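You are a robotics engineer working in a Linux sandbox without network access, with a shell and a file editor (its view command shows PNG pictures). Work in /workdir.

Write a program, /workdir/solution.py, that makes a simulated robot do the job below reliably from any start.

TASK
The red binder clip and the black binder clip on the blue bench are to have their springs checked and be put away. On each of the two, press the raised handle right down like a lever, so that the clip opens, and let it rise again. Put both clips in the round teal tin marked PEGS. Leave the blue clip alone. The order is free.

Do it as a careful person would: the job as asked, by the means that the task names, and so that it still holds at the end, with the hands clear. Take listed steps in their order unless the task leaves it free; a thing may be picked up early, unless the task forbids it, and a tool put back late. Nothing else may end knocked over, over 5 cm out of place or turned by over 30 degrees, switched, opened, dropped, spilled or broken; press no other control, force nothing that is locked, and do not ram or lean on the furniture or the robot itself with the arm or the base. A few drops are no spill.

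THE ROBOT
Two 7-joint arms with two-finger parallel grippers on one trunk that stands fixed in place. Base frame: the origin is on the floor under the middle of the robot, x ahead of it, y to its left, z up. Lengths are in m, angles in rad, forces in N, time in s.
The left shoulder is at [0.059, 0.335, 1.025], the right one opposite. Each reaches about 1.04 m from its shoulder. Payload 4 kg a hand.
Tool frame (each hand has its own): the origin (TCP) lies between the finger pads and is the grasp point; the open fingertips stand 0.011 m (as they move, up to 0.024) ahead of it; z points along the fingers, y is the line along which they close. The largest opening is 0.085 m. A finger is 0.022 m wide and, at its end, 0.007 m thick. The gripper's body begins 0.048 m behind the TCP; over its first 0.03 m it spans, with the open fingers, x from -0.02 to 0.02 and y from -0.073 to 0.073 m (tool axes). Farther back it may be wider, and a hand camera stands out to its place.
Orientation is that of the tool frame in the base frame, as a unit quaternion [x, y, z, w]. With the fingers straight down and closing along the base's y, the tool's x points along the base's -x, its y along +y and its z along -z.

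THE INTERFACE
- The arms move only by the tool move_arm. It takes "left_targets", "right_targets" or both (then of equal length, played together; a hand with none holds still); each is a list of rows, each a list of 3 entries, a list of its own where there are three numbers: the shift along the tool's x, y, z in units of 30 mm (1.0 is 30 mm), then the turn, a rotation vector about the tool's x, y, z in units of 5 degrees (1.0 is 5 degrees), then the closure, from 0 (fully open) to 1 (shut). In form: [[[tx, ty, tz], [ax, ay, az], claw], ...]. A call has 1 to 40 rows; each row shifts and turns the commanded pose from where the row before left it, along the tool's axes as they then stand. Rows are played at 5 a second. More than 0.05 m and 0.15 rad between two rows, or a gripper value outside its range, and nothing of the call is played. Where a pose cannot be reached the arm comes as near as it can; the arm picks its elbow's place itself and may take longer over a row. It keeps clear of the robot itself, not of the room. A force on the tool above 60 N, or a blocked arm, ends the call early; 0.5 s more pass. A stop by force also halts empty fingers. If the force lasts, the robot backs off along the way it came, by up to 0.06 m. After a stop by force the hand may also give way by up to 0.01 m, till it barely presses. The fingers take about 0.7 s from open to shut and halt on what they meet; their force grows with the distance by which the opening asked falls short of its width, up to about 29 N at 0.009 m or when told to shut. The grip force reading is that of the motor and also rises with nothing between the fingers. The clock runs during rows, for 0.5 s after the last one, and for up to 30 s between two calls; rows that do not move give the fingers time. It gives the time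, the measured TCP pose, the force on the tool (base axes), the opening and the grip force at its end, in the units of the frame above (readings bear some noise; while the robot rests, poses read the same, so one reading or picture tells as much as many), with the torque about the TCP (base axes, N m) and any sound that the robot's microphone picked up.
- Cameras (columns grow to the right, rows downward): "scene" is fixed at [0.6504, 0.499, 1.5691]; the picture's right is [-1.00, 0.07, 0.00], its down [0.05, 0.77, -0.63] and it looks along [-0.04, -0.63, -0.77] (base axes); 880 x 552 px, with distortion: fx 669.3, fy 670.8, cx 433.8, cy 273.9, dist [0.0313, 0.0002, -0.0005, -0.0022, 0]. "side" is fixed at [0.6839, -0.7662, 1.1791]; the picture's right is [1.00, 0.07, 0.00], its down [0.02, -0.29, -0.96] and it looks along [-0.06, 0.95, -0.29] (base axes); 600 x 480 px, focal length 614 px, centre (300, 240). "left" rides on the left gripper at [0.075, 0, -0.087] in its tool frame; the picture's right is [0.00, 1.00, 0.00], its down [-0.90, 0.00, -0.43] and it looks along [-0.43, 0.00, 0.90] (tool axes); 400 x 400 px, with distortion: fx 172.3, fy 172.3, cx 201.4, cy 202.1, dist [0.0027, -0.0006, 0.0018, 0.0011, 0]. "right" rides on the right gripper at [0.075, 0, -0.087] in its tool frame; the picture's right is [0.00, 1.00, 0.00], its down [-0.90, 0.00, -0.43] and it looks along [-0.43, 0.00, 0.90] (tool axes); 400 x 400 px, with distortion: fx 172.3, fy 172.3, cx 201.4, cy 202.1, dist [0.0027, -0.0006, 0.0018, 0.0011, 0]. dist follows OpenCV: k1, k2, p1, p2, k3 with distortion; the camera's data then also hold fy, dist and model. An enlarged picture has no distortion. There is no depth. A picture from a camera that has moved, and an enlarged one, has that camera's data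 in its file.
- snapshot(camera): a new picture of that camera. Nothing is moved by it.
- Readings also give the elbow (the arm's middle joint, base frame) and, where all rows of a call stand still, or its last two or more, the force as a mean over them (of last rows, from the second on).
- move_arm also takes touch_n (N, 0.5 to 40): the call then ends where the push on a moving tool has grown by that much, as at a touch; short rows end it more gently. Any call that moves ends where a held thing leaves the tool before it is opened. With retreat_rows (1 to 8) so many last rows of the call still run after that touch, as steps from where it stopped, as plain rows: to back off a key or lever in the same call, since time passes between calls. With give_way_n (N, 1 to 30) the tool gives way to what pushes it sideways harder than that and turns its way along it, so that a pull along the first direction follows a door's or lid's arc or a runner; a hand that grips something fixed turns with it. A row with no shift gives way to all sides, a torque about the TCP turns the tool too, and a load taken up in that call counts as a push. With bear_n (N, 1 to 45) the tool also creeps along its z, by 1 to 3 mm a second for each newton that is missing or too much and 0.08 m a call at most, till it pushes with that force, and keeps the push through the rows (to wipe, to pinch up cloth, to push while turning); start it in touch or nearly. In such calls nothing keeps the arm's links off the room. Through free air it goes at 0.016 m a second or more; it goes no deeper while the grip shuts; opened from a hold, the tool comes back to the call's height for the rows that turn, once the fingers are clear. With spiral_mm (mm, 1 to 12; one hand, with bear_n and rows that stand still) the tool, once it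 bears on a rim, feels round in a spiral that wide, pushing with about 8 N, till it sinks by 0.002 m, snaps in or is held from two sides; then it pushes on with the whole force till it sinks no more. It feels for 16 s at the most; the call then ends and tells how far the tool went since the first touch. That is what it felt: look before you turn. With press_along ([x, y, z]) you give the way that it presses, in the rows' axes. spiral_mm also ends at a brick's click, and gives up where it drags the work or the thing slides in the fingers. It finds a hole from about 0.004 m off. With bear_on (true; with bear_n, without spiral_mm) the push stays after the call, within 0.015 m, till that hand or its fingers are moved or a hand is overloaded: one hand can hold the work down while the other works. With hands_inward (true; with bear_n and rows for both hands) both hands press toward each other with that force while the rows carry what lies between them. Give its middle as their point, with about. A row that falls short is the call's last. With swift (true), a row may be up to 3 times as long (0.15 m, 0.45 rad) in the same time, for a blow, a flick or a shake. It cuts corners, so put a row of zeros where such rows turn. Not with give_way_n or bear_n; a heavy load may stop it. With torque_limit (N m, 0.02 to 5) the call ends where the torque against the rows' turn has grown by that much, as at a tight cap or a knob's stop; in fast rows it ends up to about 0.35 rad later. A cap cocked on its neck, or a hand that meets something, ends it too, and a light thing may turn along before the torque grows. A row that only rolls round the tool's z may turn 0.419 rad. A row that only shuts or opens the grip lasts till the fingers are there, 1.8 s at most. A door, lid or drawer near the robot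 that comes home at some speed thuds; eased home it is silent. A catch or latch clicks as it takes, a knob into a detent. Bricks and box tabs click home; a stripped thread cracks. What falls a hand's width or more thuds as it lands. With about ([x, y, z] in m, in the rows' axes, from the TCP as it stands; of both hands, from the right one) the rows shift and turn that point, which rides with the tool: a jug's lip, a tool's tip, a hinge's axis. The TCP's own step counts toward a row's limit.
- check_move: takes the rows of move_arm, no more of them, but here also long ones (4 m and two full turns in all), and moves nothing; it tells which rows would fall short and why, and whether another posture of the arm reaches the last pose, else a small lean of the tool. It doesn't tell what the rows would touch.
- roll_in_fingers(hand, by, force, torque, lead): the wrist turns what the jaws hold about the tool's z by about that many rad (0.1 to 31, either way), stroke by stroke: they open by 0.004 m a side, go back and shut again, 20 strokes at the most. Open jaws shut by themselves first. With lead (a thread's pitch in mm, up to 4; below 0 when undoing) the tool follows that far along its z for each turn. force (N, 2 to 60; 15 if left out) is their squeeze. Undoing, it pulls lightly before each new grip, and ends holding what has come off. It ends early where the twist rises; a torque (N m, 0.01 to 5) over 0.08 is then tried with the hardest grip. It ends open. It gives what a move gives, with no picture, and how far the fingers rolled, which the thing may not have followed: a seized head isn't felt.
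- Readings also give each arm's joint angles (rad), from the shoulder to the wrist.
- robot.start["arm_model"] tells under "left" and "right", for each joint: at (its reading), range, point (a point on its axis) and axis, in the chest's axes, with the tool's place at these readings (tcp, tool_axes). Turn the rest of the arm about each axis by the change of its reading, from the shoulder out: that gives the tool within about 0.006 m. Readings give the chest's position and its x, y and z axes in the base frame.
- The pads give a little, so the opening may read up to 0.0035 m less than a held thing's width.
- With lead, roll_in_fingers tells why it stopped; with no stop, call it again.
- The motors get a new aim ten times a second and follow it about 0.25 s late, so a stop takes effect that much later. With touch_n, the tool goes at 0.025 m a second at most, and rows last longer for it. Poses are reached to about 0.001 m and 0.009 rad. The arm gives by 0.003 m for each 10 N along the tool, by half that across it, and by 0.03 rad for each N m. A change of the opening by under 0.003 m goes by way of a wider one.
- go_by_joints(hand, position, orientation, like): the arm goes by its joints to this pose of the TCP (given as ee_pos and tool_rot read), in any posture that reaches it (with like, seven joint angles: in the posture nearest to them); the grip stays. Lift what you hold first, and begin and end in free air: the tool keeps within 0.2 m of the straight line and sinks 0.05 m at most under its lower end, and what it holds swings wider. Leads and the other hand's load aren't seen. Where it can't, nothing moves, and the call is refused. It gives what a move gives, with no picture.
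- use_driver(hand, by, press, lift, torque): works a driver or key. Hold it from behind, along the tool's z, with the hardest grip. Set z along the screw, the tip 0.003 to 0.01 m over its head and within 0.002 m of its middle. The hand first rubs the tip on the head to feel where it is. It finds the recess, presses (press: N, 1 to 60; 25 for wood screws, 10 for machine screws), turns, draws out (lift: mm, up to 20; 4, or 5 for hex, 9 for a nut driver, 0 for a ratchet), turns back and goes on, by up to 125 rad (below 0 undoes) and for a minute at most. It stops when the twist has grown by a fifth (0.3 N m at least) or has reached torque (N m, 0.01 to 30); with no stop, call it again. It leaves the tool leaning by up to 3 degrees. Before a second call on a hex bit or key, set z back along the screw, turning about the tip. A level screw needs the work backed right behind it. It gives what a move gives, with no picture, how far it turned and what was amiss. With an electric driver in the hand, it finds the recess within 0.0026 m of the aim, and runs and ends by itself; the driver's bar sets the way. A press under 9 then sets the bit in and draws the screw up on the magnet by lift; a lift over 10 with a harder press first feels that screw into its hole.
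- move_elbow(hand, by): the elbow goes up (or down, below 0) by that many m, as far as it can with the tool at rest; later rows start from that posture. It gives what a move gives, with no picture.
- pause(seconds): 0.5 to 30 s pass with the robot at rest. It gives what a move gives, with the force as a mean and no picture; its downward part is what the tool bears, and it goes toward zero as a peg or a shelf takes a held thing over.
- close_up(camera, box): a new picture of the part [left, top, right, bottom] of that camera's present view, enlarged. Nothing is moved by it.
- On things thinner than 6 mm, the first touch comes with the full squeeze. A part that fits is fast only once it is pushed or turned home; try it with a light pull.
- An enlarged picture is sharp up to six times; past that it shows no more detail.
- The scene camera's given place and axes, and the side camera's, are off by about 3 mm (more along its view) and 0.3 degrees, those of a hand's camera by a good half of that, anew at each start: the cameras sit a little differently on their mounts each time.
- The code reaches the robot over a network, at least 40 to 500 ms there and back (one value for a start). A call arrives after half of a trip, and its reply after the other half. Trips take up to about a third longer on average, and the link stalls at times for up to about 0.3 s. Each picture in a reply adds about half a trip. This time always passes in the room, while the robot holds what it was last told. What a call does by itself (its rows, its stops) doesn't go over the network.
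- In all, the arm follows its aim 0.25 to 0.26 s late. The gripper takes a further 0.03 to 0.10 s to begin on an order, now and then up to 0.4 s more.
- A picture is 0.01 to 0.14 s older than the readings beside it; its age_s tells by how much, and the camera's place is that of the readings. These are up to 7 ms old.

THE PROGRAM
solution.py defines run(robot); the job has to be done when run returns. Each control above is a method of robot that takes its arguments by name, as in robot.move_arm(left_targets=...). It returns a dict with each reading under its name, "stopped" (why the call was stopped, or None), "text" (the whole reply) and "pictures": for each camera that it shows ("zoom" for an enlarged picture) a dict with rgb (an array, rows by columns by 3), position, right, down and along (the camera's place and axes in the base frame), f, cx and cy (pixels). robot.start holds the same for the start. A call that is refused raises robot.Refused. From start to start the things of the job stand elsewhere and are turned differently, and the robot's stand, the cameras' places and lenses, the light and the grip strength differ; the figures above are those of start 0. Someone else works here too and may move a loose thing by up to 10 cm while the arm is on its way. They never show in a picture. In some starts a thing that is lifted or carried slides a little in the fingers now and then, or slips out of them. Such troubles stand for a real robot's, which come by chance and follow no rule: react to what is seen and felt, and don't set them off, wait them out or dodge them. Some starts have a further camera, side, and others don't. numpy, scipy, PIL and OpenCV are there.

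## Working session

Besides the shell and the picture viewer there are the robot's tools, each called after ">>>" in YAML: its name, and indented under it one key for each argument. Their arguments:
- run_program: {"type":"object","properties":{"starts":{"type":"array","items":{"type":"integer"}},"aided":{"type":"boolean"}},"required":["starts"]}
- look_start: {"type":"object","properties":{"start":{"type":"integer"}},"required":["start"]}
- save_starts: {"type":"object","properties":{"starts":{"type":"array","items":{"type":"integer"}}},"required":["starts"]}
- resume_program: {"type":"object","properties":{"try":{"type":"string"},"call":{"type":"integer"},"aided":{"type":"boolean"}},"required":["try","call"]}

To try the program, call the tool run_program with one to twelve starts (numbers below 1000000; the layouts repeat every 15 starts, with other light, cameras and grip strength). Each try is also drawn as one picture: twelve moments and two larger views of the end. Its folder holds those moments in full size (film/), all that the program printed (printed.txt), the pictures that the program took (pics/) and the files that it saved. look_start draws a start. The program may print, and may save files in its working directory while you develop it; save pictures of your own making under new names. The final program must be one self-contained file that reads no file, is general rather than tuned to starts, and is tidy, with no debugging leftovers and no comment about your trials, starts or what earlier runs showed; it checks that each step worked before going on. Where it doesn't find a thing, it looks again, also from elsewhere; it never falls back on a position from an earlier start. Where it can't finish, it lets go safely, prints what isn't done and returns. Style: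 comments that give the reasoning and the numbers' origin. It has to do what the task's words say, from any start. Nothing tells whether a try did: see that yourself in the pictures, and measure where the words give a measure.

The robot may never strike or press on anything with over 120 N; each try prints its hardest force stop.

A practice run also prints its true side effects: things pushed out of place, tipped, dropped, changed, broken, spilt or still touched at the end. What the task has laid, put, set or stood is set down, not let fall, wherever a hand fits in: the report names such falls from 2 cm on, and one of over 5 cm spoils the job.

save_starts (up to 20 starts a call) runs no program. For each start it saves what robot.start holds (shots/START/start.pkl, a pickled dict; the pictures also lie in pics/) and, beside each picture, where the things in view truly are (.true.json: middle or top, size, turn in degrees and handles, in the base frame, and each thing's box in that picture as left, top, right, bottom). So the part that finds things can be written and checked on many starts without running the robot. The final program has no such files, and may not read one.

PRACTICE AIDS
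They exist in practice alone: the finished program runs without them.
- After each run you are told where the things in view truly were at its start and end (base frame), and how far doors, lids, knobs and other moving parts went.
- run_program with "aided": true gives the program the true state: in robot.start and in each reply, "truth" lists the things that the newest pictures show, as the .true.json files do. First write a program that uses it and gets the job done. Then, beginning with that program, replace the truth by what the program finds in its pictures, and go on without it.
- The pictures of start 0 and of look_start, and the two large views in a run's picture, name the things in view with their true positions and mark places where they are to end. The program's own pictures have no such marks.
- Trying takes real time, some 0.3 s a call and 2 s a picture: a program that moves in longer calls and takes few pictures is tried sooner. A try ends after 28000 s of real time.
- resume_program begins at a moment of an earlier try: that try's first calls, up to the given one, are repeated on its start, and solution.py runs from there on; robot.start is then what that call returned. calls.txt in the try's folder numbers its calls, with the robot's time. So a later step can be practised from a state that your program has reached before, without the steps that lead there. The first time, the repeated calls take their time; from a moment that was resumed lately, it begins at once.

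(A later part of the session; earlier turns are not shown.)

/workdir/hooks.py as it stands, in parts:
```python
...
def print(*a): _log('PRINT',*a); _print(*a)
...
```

>>> run_program:
  starts: [308,4711,52012,90417,123456,250009,600001,777777,888883,999998]

```text
start 308: the program ran to its end; ended at 324 s after 160 calls; force stops 0; side effects: none; picture: runs/046_start308/film.png
truly, at the start (base frame, m): red binder clip handle middle [0.708, 0.144, 0.772], turned to -0.0 degrees (shut 0.0, open 32.0); black binder clip handle middle [0.717, -0.117, 0.772], turned to -0.0 degrees (shut 0.0, open 32.0); binder clip middle [0.714, 0.153, 0.772], turned -35.0 degrees; peg tin middle [0.848, -0.042, 0.786], turned -101.0 degrees; binder clip middle [0.71, -0.125, 0.772], turned 137.0 degrees; lining roll middle [0.612, 0.603, 0.915], turned -20.0 degrees; blue binder clip handle middle [0.644, -0.001, 0.772], turned to -0.0 degrees (shut 0.0, open 32.0); binder clip middle [0.654, -0.001, 0.772], turned -90.0 degrees; lining roll middle [0.635, 0.537, 0.895], turned 50.0 degrees; floral fabric piece middle [0.761, -0.424, 0.773]
truly, at the end (base frame, m): red binder clip handle middle [0.82, -0.029, 0.778], turned to -0.0 degrees (shut 0.0, open 32.0); black binder clip handle middle [0.868, -0.033, 0.778], turned to -0.0 degrees (shut 0.0, open 32.0); binder clip middle [0.822, -0.03, 0.768], turned 154.0 degrees; peg tin middle [0.848, -0.042, 0.786], turned -101.0 degrees; binder clip middle [0.866, -0.034, 0.768], turned 21.0 degrees; lining roll middle [0.635, 0.537, 0.895], turned 50.0 degrees; black fabric weight middle [0.662, 0.34, 0.766], turned -85.0 degrees; pin tin lid middle [0.776, 0.369, 0.867], turned to -0.0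 degrees (shut 0.0, open 120.0); ribbon roll middle [0.712, 0.278, 0.774], turned -90.0 degrees; nozzle cap middle [0.815, 0.3, 0.898], turned -112.0 degrees; lining roll middle [0.612, 0.603, 0.915], turned -20.0 degrees; glue nozzle middle [0.815, 0.3, 0.886], turned -112.0 degrees; lid middle [0.84, 0.242, 0.923], turned -115.0 degrees; pin tin middle [0.78, 0.368, 0.814], turned -105.0 degrees; spare glue bottle middle [0.815, 0.3, 0.818], turned -112.0 degrees; floral fabric piece middle [0.761, -0.424, 0.773]
truly, parts that move: red binder clip handle turns from 0 (shut) to 32 (open) degrees: -0 at the start, -0 to 32 on the way, -0 at the end; black binder clip handle turns from 0 (shut) to 32 (open) degrees: -0 at the start, -0 to 32 on the way, -0 at the end; blue binder clip handle turns from 0 (shut) to 32 (open) degrees: -0 at the start, -0 to -0 on the way, -0 at the end; pin tin lid turns from 0 (shut) to 120 (open) degrees: -0 at the start, -0 to -0 on the way, -0 at the end
The black clip: spring checked, in the tin.
The red clip: spring checked, in the tin.

start 4711: the program ran to its end; ended at 355 s after 151 calls; force stops 0; side effects: none; picture: runs/046_start4711/film.png
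truly, at the start (base frame, m): red binder clip handle middle [0.653, 0.127, 0.772], turned to -0.0 degrees (shut 0.0, open 32.0); black binder clip handle middle [0.67, -0.202, 0.772], turned to -0.0 degrees (shut 0.0, open 32.0); binder clip middle [0.643, 0.124, 0.772], turned 100.0 degrees; peg tin middle [0.914, 0.055, 0.786], turned -164.0 degrees; binder clip middle [0.662, -0.195, 0.772], turned 42.0 degrees; blue binder clip handle middle [0.594, -0.051, 0.772], turned to -0.0 degrees (shut 0.0, open 32.0); nozzle cap middle [0.765, 0.25, 0.898], turned -112.0 degrees; lid middle [0.79, 0.192, 0.923], turned -115.0 degrees; binder clip middle [0.604, -0.051, 0.772], turned -90.0 degrees; black fabric weight middle [0.612, 0.29, 0.766], turned -85.0 degrees; lining roll middle [0.585, 0.487, 0.895], turned 50.0 degrees; pin tin lid middle [0.726, 0.319, 0.867], turned to -0.0 degrees (shut 0.0, open 120.0); ribbon roll middle [0.662, 0.228, 0.774], turned -90.0 degrees; glue nozzle middle [0.765, 0.25, 0.886], turned -112.0 degrees; lining roll middle [0.562, 0.553, 0.915], turned -20.0 degrees
truly, at the end (base frame, m): red binder clip handle middle [0.898, 0.06, 0.778], turned to -0.0 degrees (shut 0.0, open 32.0); black binder clip handle middle [0.939, 0.066, 0.778], turned to -0.0 degrees (shut 0.0, open 32.0); binder clip middle [0.901, 0.059, 0.768], turned 162.0 degrees; peg tin middle [0.914, 0.055, 0.786], turned -164.0 degrees; binder clip middle [0.941, 0.068, 0.768], turned -151.0 degrees; lining roll middle [0.585, 0.487, 0.895], turned 50.0 degrees; pin tin lid middle [0.726, 0.319, 0.867], turned to -0.0 degrees (shut 0.0, open 120.0); lining roll middle [0.562, 0.553, 0.915], turned -20.0 degrees; black fabric weight middle [0.612, 0.29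, 0.766], turned -85.0 degrees; nozzle cap middle [0.765, 0.25, 0.898], turned -112.0 degrees; glue nozzle middle [0.765, 0.25, 0.886], turned -112.0 degrees; ribbon roll middle [0.662, 0.228, 0.774], turned -90.0 degrees; pin tin middle [0.73, 0.318, 0.814], turned -105.0 degrees; lid middle [0.79, 0.192, 0.923], turned -115.0 degrees; spare glue bottle middle [0.765, 0.25, 0.818], turned -112.0 degrees; stiffener bottle middle [0.79, 0.192, 0.844], turned -115.0 degrees
truly, parts that move: red binder clip handle turns from 0 (shut) to 32 (open) degrees: -0 at the start, -0 to 32 on the way, -0 at the end; black binder clip handle turns from 0 (shut) to 32 (open) degrees: -0 at the start, -0 to 32 on the way, -0 at the end; blue binder clip handle turns from 0 (shut) to 32 (open) degrees: -0 at the start, -0 to -0 on the way, -0 at the end; pin tin lid turns from 0 (shut) to 120 (open) degrees: -0 at the start, -0 to -0 on the way, -0 at the end
The black clip: spring checked, in the tin.
The red clip: spring checked, in the tin.

start 52012: the program ran to its end; ended at 369 s after 156 calls; force stops 0; side effects: none; picture: runs/046_start52012/film.png
truly, at the start (base frame, m): red binder clip handle middle [0.782, 0.24, 0.772], turned to -0.0 degrees (shut 0.0, open 32.0); black binder clip handle middle [0.671, -0.053, 0.772], turned to -0.0 degrees (shut 0.0, open 32.0); binder clip middle [0.778, 0.23, 0.772], turned 155.0 degrees; peg tin middle [0.723, 0.079, 0.786], turned 103.0 degrees; binder clip middle [0.677, -0.045, 0.772], turned -38.0 degrees; blue binder clip handle middle [0.594, 0.049, 0.772], turned to -0.0 degrees (shut 0.0, open 32.0); binder clip middle [0.604, 0.049, 0.772], turned -90.0 degrees; ribbon roll middle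 [0.662, 0.328, 0.774], turned -90.0 degrees; black fabric weight middle [0.612, 0.39, 0.766], turned -85.0 degrees; lid middle [0.79, 0.292, 0.923], turned -115.0 degrees; nozzle cap middle [0.765, 0.35, 0.898], turned -112.0 degrees; glue nozzle middle [0.765, 0.35, 0.886], turned -112.0 degrees; pin tin lid middle [0.726, 0.419, 0.867], turned to -0.0 degrees (shut 0.0, open 120.0)
truly, at the end (base frame, m): red binder clip handle middle [0.695, 0.09, 0.778], turned to -0.0 degrees (shut 0.0, open 32.0); black binder clip handle middle [0.748, 0.072, 0.778], turned to -0.0 degrees (shut 0.0, open 32.0); binder clip middle [0.698, 0.089, 0.768], turned 159.0 degrees; peg tin middle [0.723, 0.079, 0.786], turned 103.0 degrees; binder clip middle [0.746, 0.073, 0.768], turned -21.0 degrees; black fabric weight middle [0.612, 0.39, 0.766], turned -85.0 degrees; nozzle cap middle [0.765, 0.35, 0.898], turned -112.0 degrees; pin tin lid middle [0.726, 0.419, 0.867], turned to -0.0 degrees (shut 0.0, open 120.0); ribbon roll middle [0.662, 0.328, 0.774], turned -90.0 degrees; lid middle [0.79, 0.292, 0.923], turned -115.0 degrees; glue nozzle middle [0.765, 0.35, 0.886], turned -112.0 degrees; lining roll middle [0.585, 0.587, 0.895], turned 50.0 degrees; pin tin middle [0.73, 0.418, 0.814], turned -105.0 degrees; floral fabric piece middle [0.711, -0.374, 0.773]; spare glue bottle middle [0.765, 0.35, 0.818], turned -112.0 degrees; stiffener bottle middle [0.79, 0.292, 0.844], turned -115.0 degrees
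truly, parts that move: red binder clip handle turns from 0 (shut) to 32 (open) degrees: -0 at the start, -0 to 32 on the way, -0 at the end; black binder clip handle turns from 0 (shut) to 32 (open) degrees: -0 at the start, -0 to 32 on the way, -0 at the end; blue binder clip handle turns from 0 (shut) to 32 (open) degrees: -0 at the start, -0 to -0 on the way, -0 at the end; pin tin lid turns from 0 (shut) to 120 (open) degrees: -0 at the start, -0 to -0 on the way, -0 at the end
The black clip: spring checked, in the tin.
The red clip: spring checked, in the tin.

start 90417: the program ran to its end; ended at 326 s after 158 calls; force stops 0; side effects: none; picture: runs/046_start90417/film.png
truly, at the start (base frame, m): red binder clip handle middle [0.897, 0.071, 0.772], turned to -0.0 degrees (shut 0.0, open 32.0); black binder clip handle middle [0.904, -0.155, 0.772], turned to -0.0 degrees (shut 0.0, open 32.0); binder clip middle [0.898, 0.061, 0.772], turned -174.0 degrees; peg tin middle [0.951, -0.045, 0.786], turned -84.0 degrees; binder clip middle [0.894, -0.158, 0.772], turned 103.0 degrees; blue binder clip handle middle [0.694, -0.051, 0.772], turned to -0.0 degrees (shut 0.0, open 32.0); binder clip middle [0.704, -0.051, 0.772], turned -90.0 degrees
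truly, at the end (base frame, m): red binder clip handle middle [0.936, -0.052, 0.778], turned to -0.0 degrees (shut 0.0, open 32.0); black binder clip handle middle [0.975, -0.033, 0.778], turned to -0.0 degrees (shut 0.0, open 32.0); binder clip middle [0.939, -0.051, 0.768], turned -163.0 degrees; peg tin middle [0.951, -0.045, 0.786], turned -84.0 degrees; binder clip middle [0.978, -0.033, 0.768], turned -171.0 degrees; lining roll middle [0.685, 0.487, 0.895], turned 50.0 degrees; lining roll middle [0.662, 0.553, 0.915], turned -20.0 degrees; black fabric weight middle [0.712, 0.29, 0.766], turned -85.0 degrees; pin tin lid middle [0.826, 0.319, 0.867], turned to -0.0 degrees (shut 0.0, open 120.0); ribbon roll middle [0.762, 0.228, 0.774], turned -90.0 degrees; nozzle cap middle [0.865, 0.25, 0.898], turned -112.0 degrees; pin tin middle [0.83, 0.318, 0.814], turned -105.0 degrees; glue nozzle middle [0.865, 0.25, 0.886], turned -112.0 degrees; blue binder clip handle middle [0.694, -0.051, 0.772], turned to -0.0 degrees (shut 0.0, open 32.0); binder clip middle [0.704, -0.051, 0.772], turned -90.0 degrees; lid middle [0.89, 0.192, 0.923], turned -115.0 degrees
truly, parts that move: red binder clip handle turns from 0 (shut) to 32 (open) degrees: -0 at the start, -0 to 32 on the way, -0 at the end; black binder clip handle turns from 0 (shut) to 32 (open) degrees: -0 at the start, -0 to 32 on the way, -0 at the end; blue binder clip handle turns from 0 (shut) to 32 (open) degrees: -0 at the start, -0 to -0 on the way, -0 at the end; pin tin lid turns from 0 (shut) to 120 (open) degrees: -0 at the start, -0 to -0 on the way, -0 at the end
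The black clip: spring checked, in the tin.
The red clip: spring checked, in the tin.

start 123456: the program ran to its end; ended at 337 s after 158 calls; force stops 0; side effects: none; picture: runs/046_start123456/film.png
truly, at the start (base frame, m): red binder clip handle middle [0.814, 0.144, 0.772], turned to -0.0 degrees (shut 0.0, open 32.0); black binder clip handle middle [0.727, -0.136, 0.772], turned to -0.0 degrees (shut 0.0, open 32.0); binder clip middle [0.804, 0.148, 0.772], turned 66.0 degrees; peg tin middle [0.827, -0.02, 0.786], turned 59.0 degrees; binder clip middle [0.737, -0.139, 0.772], turned -104.0 degrees; black fabric weight middle [0.662, 0.34, 0.766], turned -85.0 degrees; ribbon roll middle [0.712, 0.278, 0.774], turned -90.0 degrees; nozzle cap middle [0.815, 0.3, 0.898], turned -112.0 degrees; lid middle [0.84, 0.242, 0.923], turned -115.0 degrees; pin tin lid middle [0.776, 0.369, 0.867], turned to -0.0 degrees (shut 0.0, open 120.0); glue nozzle middle [0.815, 0.3, 0.886], turned -112.0 degrees; lining roll middle [0.635, 0.537, 0.895], turned 50.0 degrees; blue binder clip handle middle [0.644, -0.001, 0.772], turned to -0.0 degrees (shut 0.0, open 32.0); binder clip middle [0.654, -0.001, 0.772], turned -90.0 degrees; pin tin middle [0.78, 0.368, 0.814], turned -105.0 degrees; spare glue bottle middle [0.815, 0.3, 0.818], turned -112.0 degrees
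truly, at the end (base frame, m): red binder clip handle middle [0.798, -0.025, 0.778], turned to -0.0 degrees (shut 0.0, open 32.0); black binder clip handle middle [0.847, -0.011, 0.778], turned to -0.0 degrees (shut 0.0, open 32.0); binder clip middle [0.8, -0.026, 0.768], turned 157.0 degrees; peg tin middle [0.827, -0.02, 0.786], turned 59.0 degrees; binder clip middle [0.845, -0.012, 0.768], turned 22.0 degrees; lining roll middle [0.635, 0.537, 0.895], turned 50.0 degrees; black fabric weight middle [0.662, 0.34, 0.766], turned -85.0 degrees; pin tin lid middle [0.776, 0.369, 0.867], turned to -0.0 degrees (shut 0.0, open 120.0); ribbon roll middle [0.712, 0.278, 0.774], turned -90.0 degrees; nozzle cap middle [0.815, 0.3, 0.898], turned -112.0 degrees; lining roll middle [0.612, 0.603, 0.915], turned -20.0 degrees; glue nozzle middle [0.815, 0.3, 0.886], turned -112.0 degrees; lid middle [0.84, 0.242, 0.923], turned -115.0 degrees; pin tin middle [0.78, 0.368, 0.814], turned -105.0 degrees; spare glue bottle middle [0.815, 0.3, 0.818], turned -112.0 degrees; floral fabric piece middle [0.761, -0.424, 0.773]
truly, parts that move: red binder clip handle turns from 0 (shut) to 32 (open) degrees: -0 at the start, -0 to 32 on the way, -0 at the end; black binder clip handle turns from 0 (shut) to 32 (open) degrees: -0 at the start, -0 to 32 on the way, -0 at the end; pin tin lid turns from 0 (shut) to 120 (open) degrees: -0 at the start, -0 to -0 on the way, -0 at the end; blue binder clip handle turns from 0 (shut) to 32 (open) degrees: -0 at the start, -0 to -0 on the way, -0 at the end
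The black clip: spring checked, in the tin.
The red clip: spring checked, in the tin.

start 250009: the program ran to its end; ended at 320 s after 156 calls; force stops 0; side effects: none; picture: runs/046_start250009/film.png
truly, at the start (base frame, m): red binder clip handle middle [0.708, 0.0, 0.772], turned to -0.0 degrees (shut 0.0, open 32.0); black binder clip handle middle [0.668, -0.148, 0.772], turned to -0.0 degrees (shut 0.0, open 32.0); binder clip middle [0.705, 0.01, 0.772], turned 12.0 degrees; peg tin middle [0.848, -0.016, 0.786], turned 171.0 degrees; binder clip middle [0.659, -0.153, 0.772], turned 115.0 degrees; blue binder clip handle middle [0.594, -0.051, 0.772], turned to -0.0 degrees (shut 0.0, open 32.0); binder clip middle [0.604, -0.051, 0.772], turned -90.0 degrees; lid middle [0.79, 0.192, 0.923], turned -115.0 degrees; nozzle cap middle [0.765, 0.25, 0.898], turned -112.0 degrees; ribbon roll middle [0.662, 0.228, 0.774], turned -90.0 degrees; glue nozzle middle [0.765, 0.25, 0.886], turned -112.0 degrees; black fabric weight middle [0.612, 0.29, 0.766], turned -85.0 degrees; pin tin lid middle [0.726, 0.319, 0.867], turned to -0.0 degrees (shut 0.0, open 120.0); floral fabric piece middle [0.711, -0.474, 0.773]; stiffener bottle middle [0.79, 0.192, 0.844], turned -115.0 degrees; lining roll middle [0.585, 0.487, 0.895], turned 50.0 degrees
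truly, at the end (base frame, m): red binder clip handle middle [0.822, -0.004, 0.778], turned to -0.0 degrees (shut 0.0, open 32.0); black binder clip handle middle [0.873, -0.007, 0.778], turned to -0.0 degrees (shut 0.0, open 32.0); binder clip middle [0.825, -0.006, 0.768], turned 151.0 degrees; peg tin middle [0.848, -0.016, 0.786], turned 171.0 degrees; binder clip middle [0.87, -0.008, 0.768], turned 22.0 degrees; lining roll middle [0.585, 0.487, 0.895], turned 50.0 degrees; pin tin lid middle [0.726, 0.319, 0.867], turned to -0.0 degrees (shut 0.0, open 120.0); lining roll middle [0.562, 0.553, 0.915], turned -20.0 degrees; black fabric weight middle [0.612, 0.29, 0.766], turned -85.0 degrees; ribbon roll middle [0.662, 0.228, 0.774], turned -90.0 degrees; pin tin middle [0.73, 0.318, 0.814], turned -105.0 degrees; lid middle [0.79, 0.192, 0.923], turned -115.0 degrees; stiffener bottle middle [0.79, 0.192, 0.844], turned -115.0 degrees; blue binder clip handle middle [0.594, -0.051, 0.772], turned to -0.0 degrees (shut 0.0, open 32.0); binder clip middle [0.604, -0.051, 0.772], turned -90.0 degrees; floral fabric piece middle [0.711, -0.474, 0.773]
truly, parts that move: red binder clip handle turns from 0 (shut) to 32 (open) degrees: -0 at the start, -0 to 32 on the way, -0 at the end; black binder clip handle turns from 0 (shut) to 32 (open) degrees: -0 at the start, -0 to 32 on the way, -0 at the end; blue binder clip handle turns from 0 (shut) to 32 (open) degrees: -0 at the start, -0 to -0 on the way, -0 at the end; pin tin lid turns from 0 (shut) to 120 (open) degrees: -0 at the start, -0 to -0 on the way, -0 at the end
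The black clip: spring checked, in the tin.
The red clip: spring checked, in the tin.

start 600001: the program ran to its end; ended at 326 s after 161 calls; force stops 0; side effects: none; picture: runs/046_start600001/film.png
truly, at the start (base frame, m): red binder clip handle middle [0.653, 0.127, 0.772], turned to -0.0 degrees (shut 0.0, open 32.0); black binder clip handle middle [0.67, -0.202, 0.772], turned to -0.0 degrees (shut 0.0, open 32.0); binder clip middle [0.643, 0.124, 0.772], turned 100.0 degrees; peg tin middle [0.914, 0.055, 0.786], turned -164.0 degrees; binder clip middle [0.662, -0.195, 0.772], turned 42.0 degrees; blue binder clip handle middle [0.594, -0.051, 0.772], turned to -0.0 degrees (shut 0.0, open 32.0); binder clip middle [0.604, -0.051, 0.772], turned -90.0 degrees; lid middle [0.79, 0.192, 0.923], turned -115.0 degrees; black fabric weight middle [0.612, 0.29, 0.766], turned -85.0 degrees; nozzle cap middle [0.765, 0.25, 0.898], turned -112.0 degrees; ribbon roll middle [0.662, 0.228, 0.774], turned -90.0 degrees; pin tin lid middle [0.726, 0.319, 0.867], turned to -0.0 degrees (shut 0.0, open 120.0); glue nozzle middle [0.765, 0.25, 0.886], turned -112.0 degrees; lining roll middle [0.585, 0.487, 0.895], turned 50.0 degrees; floral fabric piece middle [0.711, -0.474, 0.773]; pin tin middle [0.73, 0.318, 0.814], turned -105.0 degrees
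truly, at the end (base frame, m): red binder clip handle middle [0.895, 0.063, 0.778], turned to -0.0 degrees (shut 0.0, open 32.0); black binder clip handle middle [0.938, 0.048, 0.778], turned to -0.0 degrees (shut 0.0, open 32.0); binder clip middle [0.898, 0.062, 0.768], turned 162.0 degrees; peg tin middle [0.914, 0.055, 0.786], turned -164.0 degrees; binder clip middle [0.941, 0.047, 0.768], turned 164.0 degrees; lining roll middle [0.585, 0.487, 0.895], turned 50.0 degrees; pin tin lid middle [0.726, 0.319, 0.867], turned to -0.0 degrees (shut 0.0, open 120.0); black fabric weight middle [0.612, 0.29, 0.766], turned -85.0 degrees; nozzle cap middle [0.765, 0.25, 0.898], turned -112.0 degrees; glue nozzle middle [0.765, 0.25, 0.886], turned -112.0 degrees; ribbon roll middle [0.662, 0.228, 0.774], turned -90.0 degrees; pin tin middle [0.73, 0.318, 0.814], turned -105.0 degrees; lid middle [0.79, 0.192, 0.923], turned -115.0 degrees; spare glue bottle middle [0.765, 0.25, 0.818], turned -112.0 degrees; stiffener bottle middle [0.79, 0.192, 0.844], turned -115.0 degrees; blue binder clip handle middle [0.594, -0.051, 0.772], turned to -0.0 degrees (shut 0.0, open 32.0)
truly, parts that move: red binder clip handle turns from 0 (shut) to 32 (open) degrees: -0 at the start, -0 to 32 on the way, -0 at the end; black binder clip handle turns from 0 (shut) to 32 (open) degrees: -0 at the start, -0 to 32 on the way, -0 at the end; blue binder clip handle turns from 0 (shut) to 32 (open) degrees: -0 at the start, -0 to -0 on the way, -0 at the end; pin tin lid turns from 0 (shut) to 120 (open) degrees: -0 at the start, -0 to -0 on the way, -0 at the end
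The black clip: spring checked, in the tin.
The red clip: spring checked, in the tin.

start 777777: the program ran to its end; ended at 317 s after 152 calls; force stops 0; side effects: none; picture: runs/046_start777777/film.png
truly, at the start (base frame, m): red binder clip handle middle [0.897, 0.071, 0.772], turned to -0.0 degrees (shut 0.0, open 32.0); black binder clip handle middle [0.904, -0.155, 0.772], turned to -0.0 degrees (shut 0.0, open 32.0); binder clip middle [0.898, 0.061, 0.772], turned -174.0 degrees; peg tin middle [0.951, -0.045, 0.786], turned -84.0 degrees; binder clip middle [0.894, -0.158, 0.772], turned 103.0 degrees
truly, at the end (base frame, m): red binder clip handle middle [0.937, -0.049, 0.778], turned to -0.0 degrees (shut 0.0, open 32.0); black binder clip handle middle [0.979, -0.036, 0.778], turned to -0.0 degrees (shut 0.0, open 32.0); binder clip middle [0.94, -0.048, 0.768], turned -164.0 degrees; peg tin middle [0.951, -0.045, 0.786], turned -84.0 degrees; binder clip middle [0.982, -0.035, 0.768], turned -171.0 degrees; lining roll middle [0.685, 0.487, 0.895], turned 50.0 degrees; lining roll middle [0.662, 0.553, 0.915], turned -20.0 degrees; black fabric weight middle [0.712, 0.29, 0.766], turned -85.0 degrees; pin tin lid middle [0.826, 0.319, 0.867], turned to -0.0 degrees (shut 0.0, open 120.0); ribbon roll middle [0.762, 0.228, 0.774], turned -90.0 degrees; nozzle cap middle [0.865, 0.25, 0.898], turned -112.0 degrees; pin tin middle [0.83, 0.318, 0.814], turned -105.0 degrees; glue nozzle middle [0.865, 0.25, 0.886], turned -112.0 degrees; blue binder clip handle middle [0.694, -0.051, 0.772], turned to -0.0 degrees (shut 0.0, open 32.0); binder clip middle [0.704, -0.051, 0.772], turned -90.0 degrees; lid middle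 [0.89, 0.192, 0.923], turned -115.0 degrees
truly, parts that move: red binder clip handle turns from 0 (shut) to 32 (open) degrees: -0 at the start, -0 to 32 on the way, -0 at the end; black binder clip handle turns from 0 (shut) to 32 (open) degrees: -0 at the start, -0 to 32 on the way, -0 at the end; pin tin lid turns from 0 (shut) to 120 (open) degrees: -0 at the start, -0 to -0 on the way, -0 at the end; blue binder clip handle turns from 0 (shut) to 32 (open) degrees: -0 at the start, -0 to -0 on the way, -0 at the end
The black clip: spring checked, in the tin.
The red clip: spring checked, in the tin.

start 888883: the program ran to its end; ended at 317 s after 159 calls; force stops 0; side effects: none; picture: runs/046_start888883/film.png
truly, at the start (base frame, m): red binder clip handle middle [0.689, -0.027, 0.772], turned to -0.0 degrees (shut 0.0, open 32.0); black binder clip handle middle [0.694, -0.191, 0.772], turned to -0.0 degrees (shut 0.0, open 32.0); binder clip middle [0.681, -0.021, 0.772], turned 54.0 degrees; peg tin middle [0.85, -0.138, 0.786], turned 96.0 degrees; binder clip middle [0.704, -0.195, 0.772], turned -112.0 degrees; lid middle [0.79, 0.192, 0.923], turned -115.0 degrees; black fabric weight middle [0.612, 0.29, 0.766], turned -85.0 degrees; ribbon roll middle [0.662, 0.228, 0.774], turned -90.0 degrees; nozzle cap middle [0.765, 0.25, 0.898], turned -112.0 degrees; blue binder clip handle middle [0.594, -0.051, 0.772], turned to -0.0 degrees (shut 0.0, open 32.0); glue nozzle middle [0.765, 0.25, 0.886], turned -112.0 degrees; pin tin lid middle [0.726, 0.319, 0.867], turned to -0.0 degrees (shut 0.0, open 120.0); binder clip middle [0.604, -0.05, 0.772], turned -90.0 degrees; lining roll middle [0.585, 0.487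, 0.895], turned 50.0 degrees; stiffener bottle middle [0.79, 0.192, 0.844], turned -115.0 degrees; pin tin middle [0.73, 0.318, 0.814], turned -105.0 degrees
truly, at the end (base frame, m): red binder clip handle middle [0.827, -0.142, 0.778], turned to -0.0 degrees (shut 0.0, open 32.0); black binder clip handle middle [0.874, -0.13, 0.778], turned to -0.0 degrees (shut 0.0, open 32.0); binder clip middle [0.824, -0.143, 0.768], turned 13.0 degrees; peg tin middle [0.85, -0.138, 0.786], turned 96.0 degrees; binder clip middle [0.871, -0.131, 0.768], turned 15.0 degrees; lining roll middle [0.585, 0.487, 0.895], turned 50.0 degrees; pin tin lid middle [0.726, 0.319, 0.867], turned to -0.0 degrees (shut 0.0, open 120.0); lining roll middle [0.562, 0.553, 0.915], turned -20.0 degrees; black fabric weight middle [0.612, 0.29, 0.766], turned -85.0 degrees; nozzle cap middle [0.765, 0.25, 0.898], turned -112.0 degrees; glue nozzle middle [0.765, 0.25, 0.886], turned -112.0 degrees; ribbon roll middle [0.662, 0.228, 0.774], turned -90.0 degrees; pin tin middle [0.73, 0.318, 0.814], turned -105.0 degrees; lid middle [0.79, 0.192, 0.923], turned -115.0 degrees; spare glue bottle middle [0.765, 0.25, 0.818], turned -112.0 degrees; stiffener bottle middle [0.79, 0.192, 0.844], turned -115.0 degrees
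truly, parts that move: red binder clip handle turns from 0 (shut) to 32 (open) degrees: -0 at the start, -0 to 32 on the way, -0 at the end; black binder clip handle turns from 0 (shut) to 32 (open) degrees: -0 at the start, -0 to 32 on the way, -0 at the end; blue binder clip handle turns from 0 (shut) to 32 (open) degrees: -0 at the start, -0 to -0 on the way, -0 at the end; pin tin lid turns from 0 (shut) to 120 (open) degrees: -0 at the start, -0 to -0 on the way, -0 at the end
The black clip: spring checked, in the tin.
The red clip: spring checked, in the tin.

start 999998: the program ran to its end; ended at 379 s after 160 calls; force stops 0; side effects: none; picture: runs/046_start999998/film.png
truly, at the start (base frame, m): red binder clip handle middle [0.708, 0.144, 0.772], turned to -0.0 degrees (shut 0.0, open 32.0); black binder clip handle middle [0.717, -0.117, 0.772], turned to -0.0 degrees (shut 0.0, open 32.0); binder clip middle [0.714, 0.153, 0.772], turned -35.0 degrees; peg tin middle [0.848, -0.042, 0.786], turned -101.0 degrees; binder clip middle [0.71, -0.125, 0.772], turned 137.0 degrees; blue binder clip handle middle [0.644, -0.001, 0.772], turned to -0.0 degrees (shut 0.0, open 32.0); binder clip middle [0.654, -0.001, 0.772], turned -90.0 degrees; floral fabric piece middle [0.761, -0.424, 0.773]; black fabric weight middle [0.662, 0.34, 0.766], turned -85.0 degrees
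truly, at the end (base frame, m): red binder clip handle middle [0.822, -0.03, 0.778], turned to -0.0 degrees (shut 0.0, open 32.0); black binder clip handle middle [0.876, -0.037, 0.778], turned to -0.0 degrees (shut 0.0, open 32.0); binder clip middle [0.825, -0.031, 0.768], turned 154.0 degrees; peg tin middle [0.848, -0.042, 0.786], turned -101.0 degrees; binder clip middle [0.875, -0.04, 0.768], turned 76.0 degrees; lining roll middle [0.635, 0.537, 0.895], turned 50.0 degrees; black fabric weight middle [0.662, 0.34, 0.766], turned -85.0 degrees; pin tin lid middle [0.776, 0.369, 0.867], turned to -0.0 degrees (shut 0.0, open 120.0); ribbon roll middle [0.712, 0.278, 0.774], turned -90.0 degrees; lining roll middle [0.612, 0.603, 0.915], turned -20.0 degrees; nozzle cap middle [0.815, 0.3, 0.898], turned -112.0 degrees; glue nozzle middle [0.815, 0.3, 0.886], turned -112.0 degrees; lid middle [0.84, 0.242, 0.923], turned -115.0 degrees; pin tin middle [0.78, 0.368, 0.814], turned -105.0 degrees; spare glue bottle middle [0.815, 0.3, 0.818], turned -112.0 degrees; floral fabric piece middle [0.761, -0.424, 0.773]
truly, parts that move: red binder clip handle turns from 0 (shut) to 32 (open) degrees: -0 at the start, -0 to 32 on the way, -0 at the end; black binder clip handle turns from 0 (shut) to 32 (open) degrees: -0 at the start, -0 to 32 on the way, -0 at the end; blue binder clip handle turns from 0 (shut) to 32 (open) degrees: -0 at the start, -0 to -0 on the way, -0 at the end; pin tin lid turns from 0 (shut) to 120 (open) degrees: -0 at the start, -0 to -0 on the way, -0 at the end
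The black clip: spring checked, in the tin.
The red clip: spring checked, in the tin.
```

```bash
cd /workdir && cmp solution.py sol_final2.py && echo identical && python3 -c "import ast;ast.parse(open('solution.py').read());print('parses')" && wc -l solution.py && (grep -nE "\bopen\(|np\.load|pickle|imread|imwrite|truth" solution.py || echo "no file access, no truth")
```

```text
identical
parses
1459 solution.py
no file access, no truth
```

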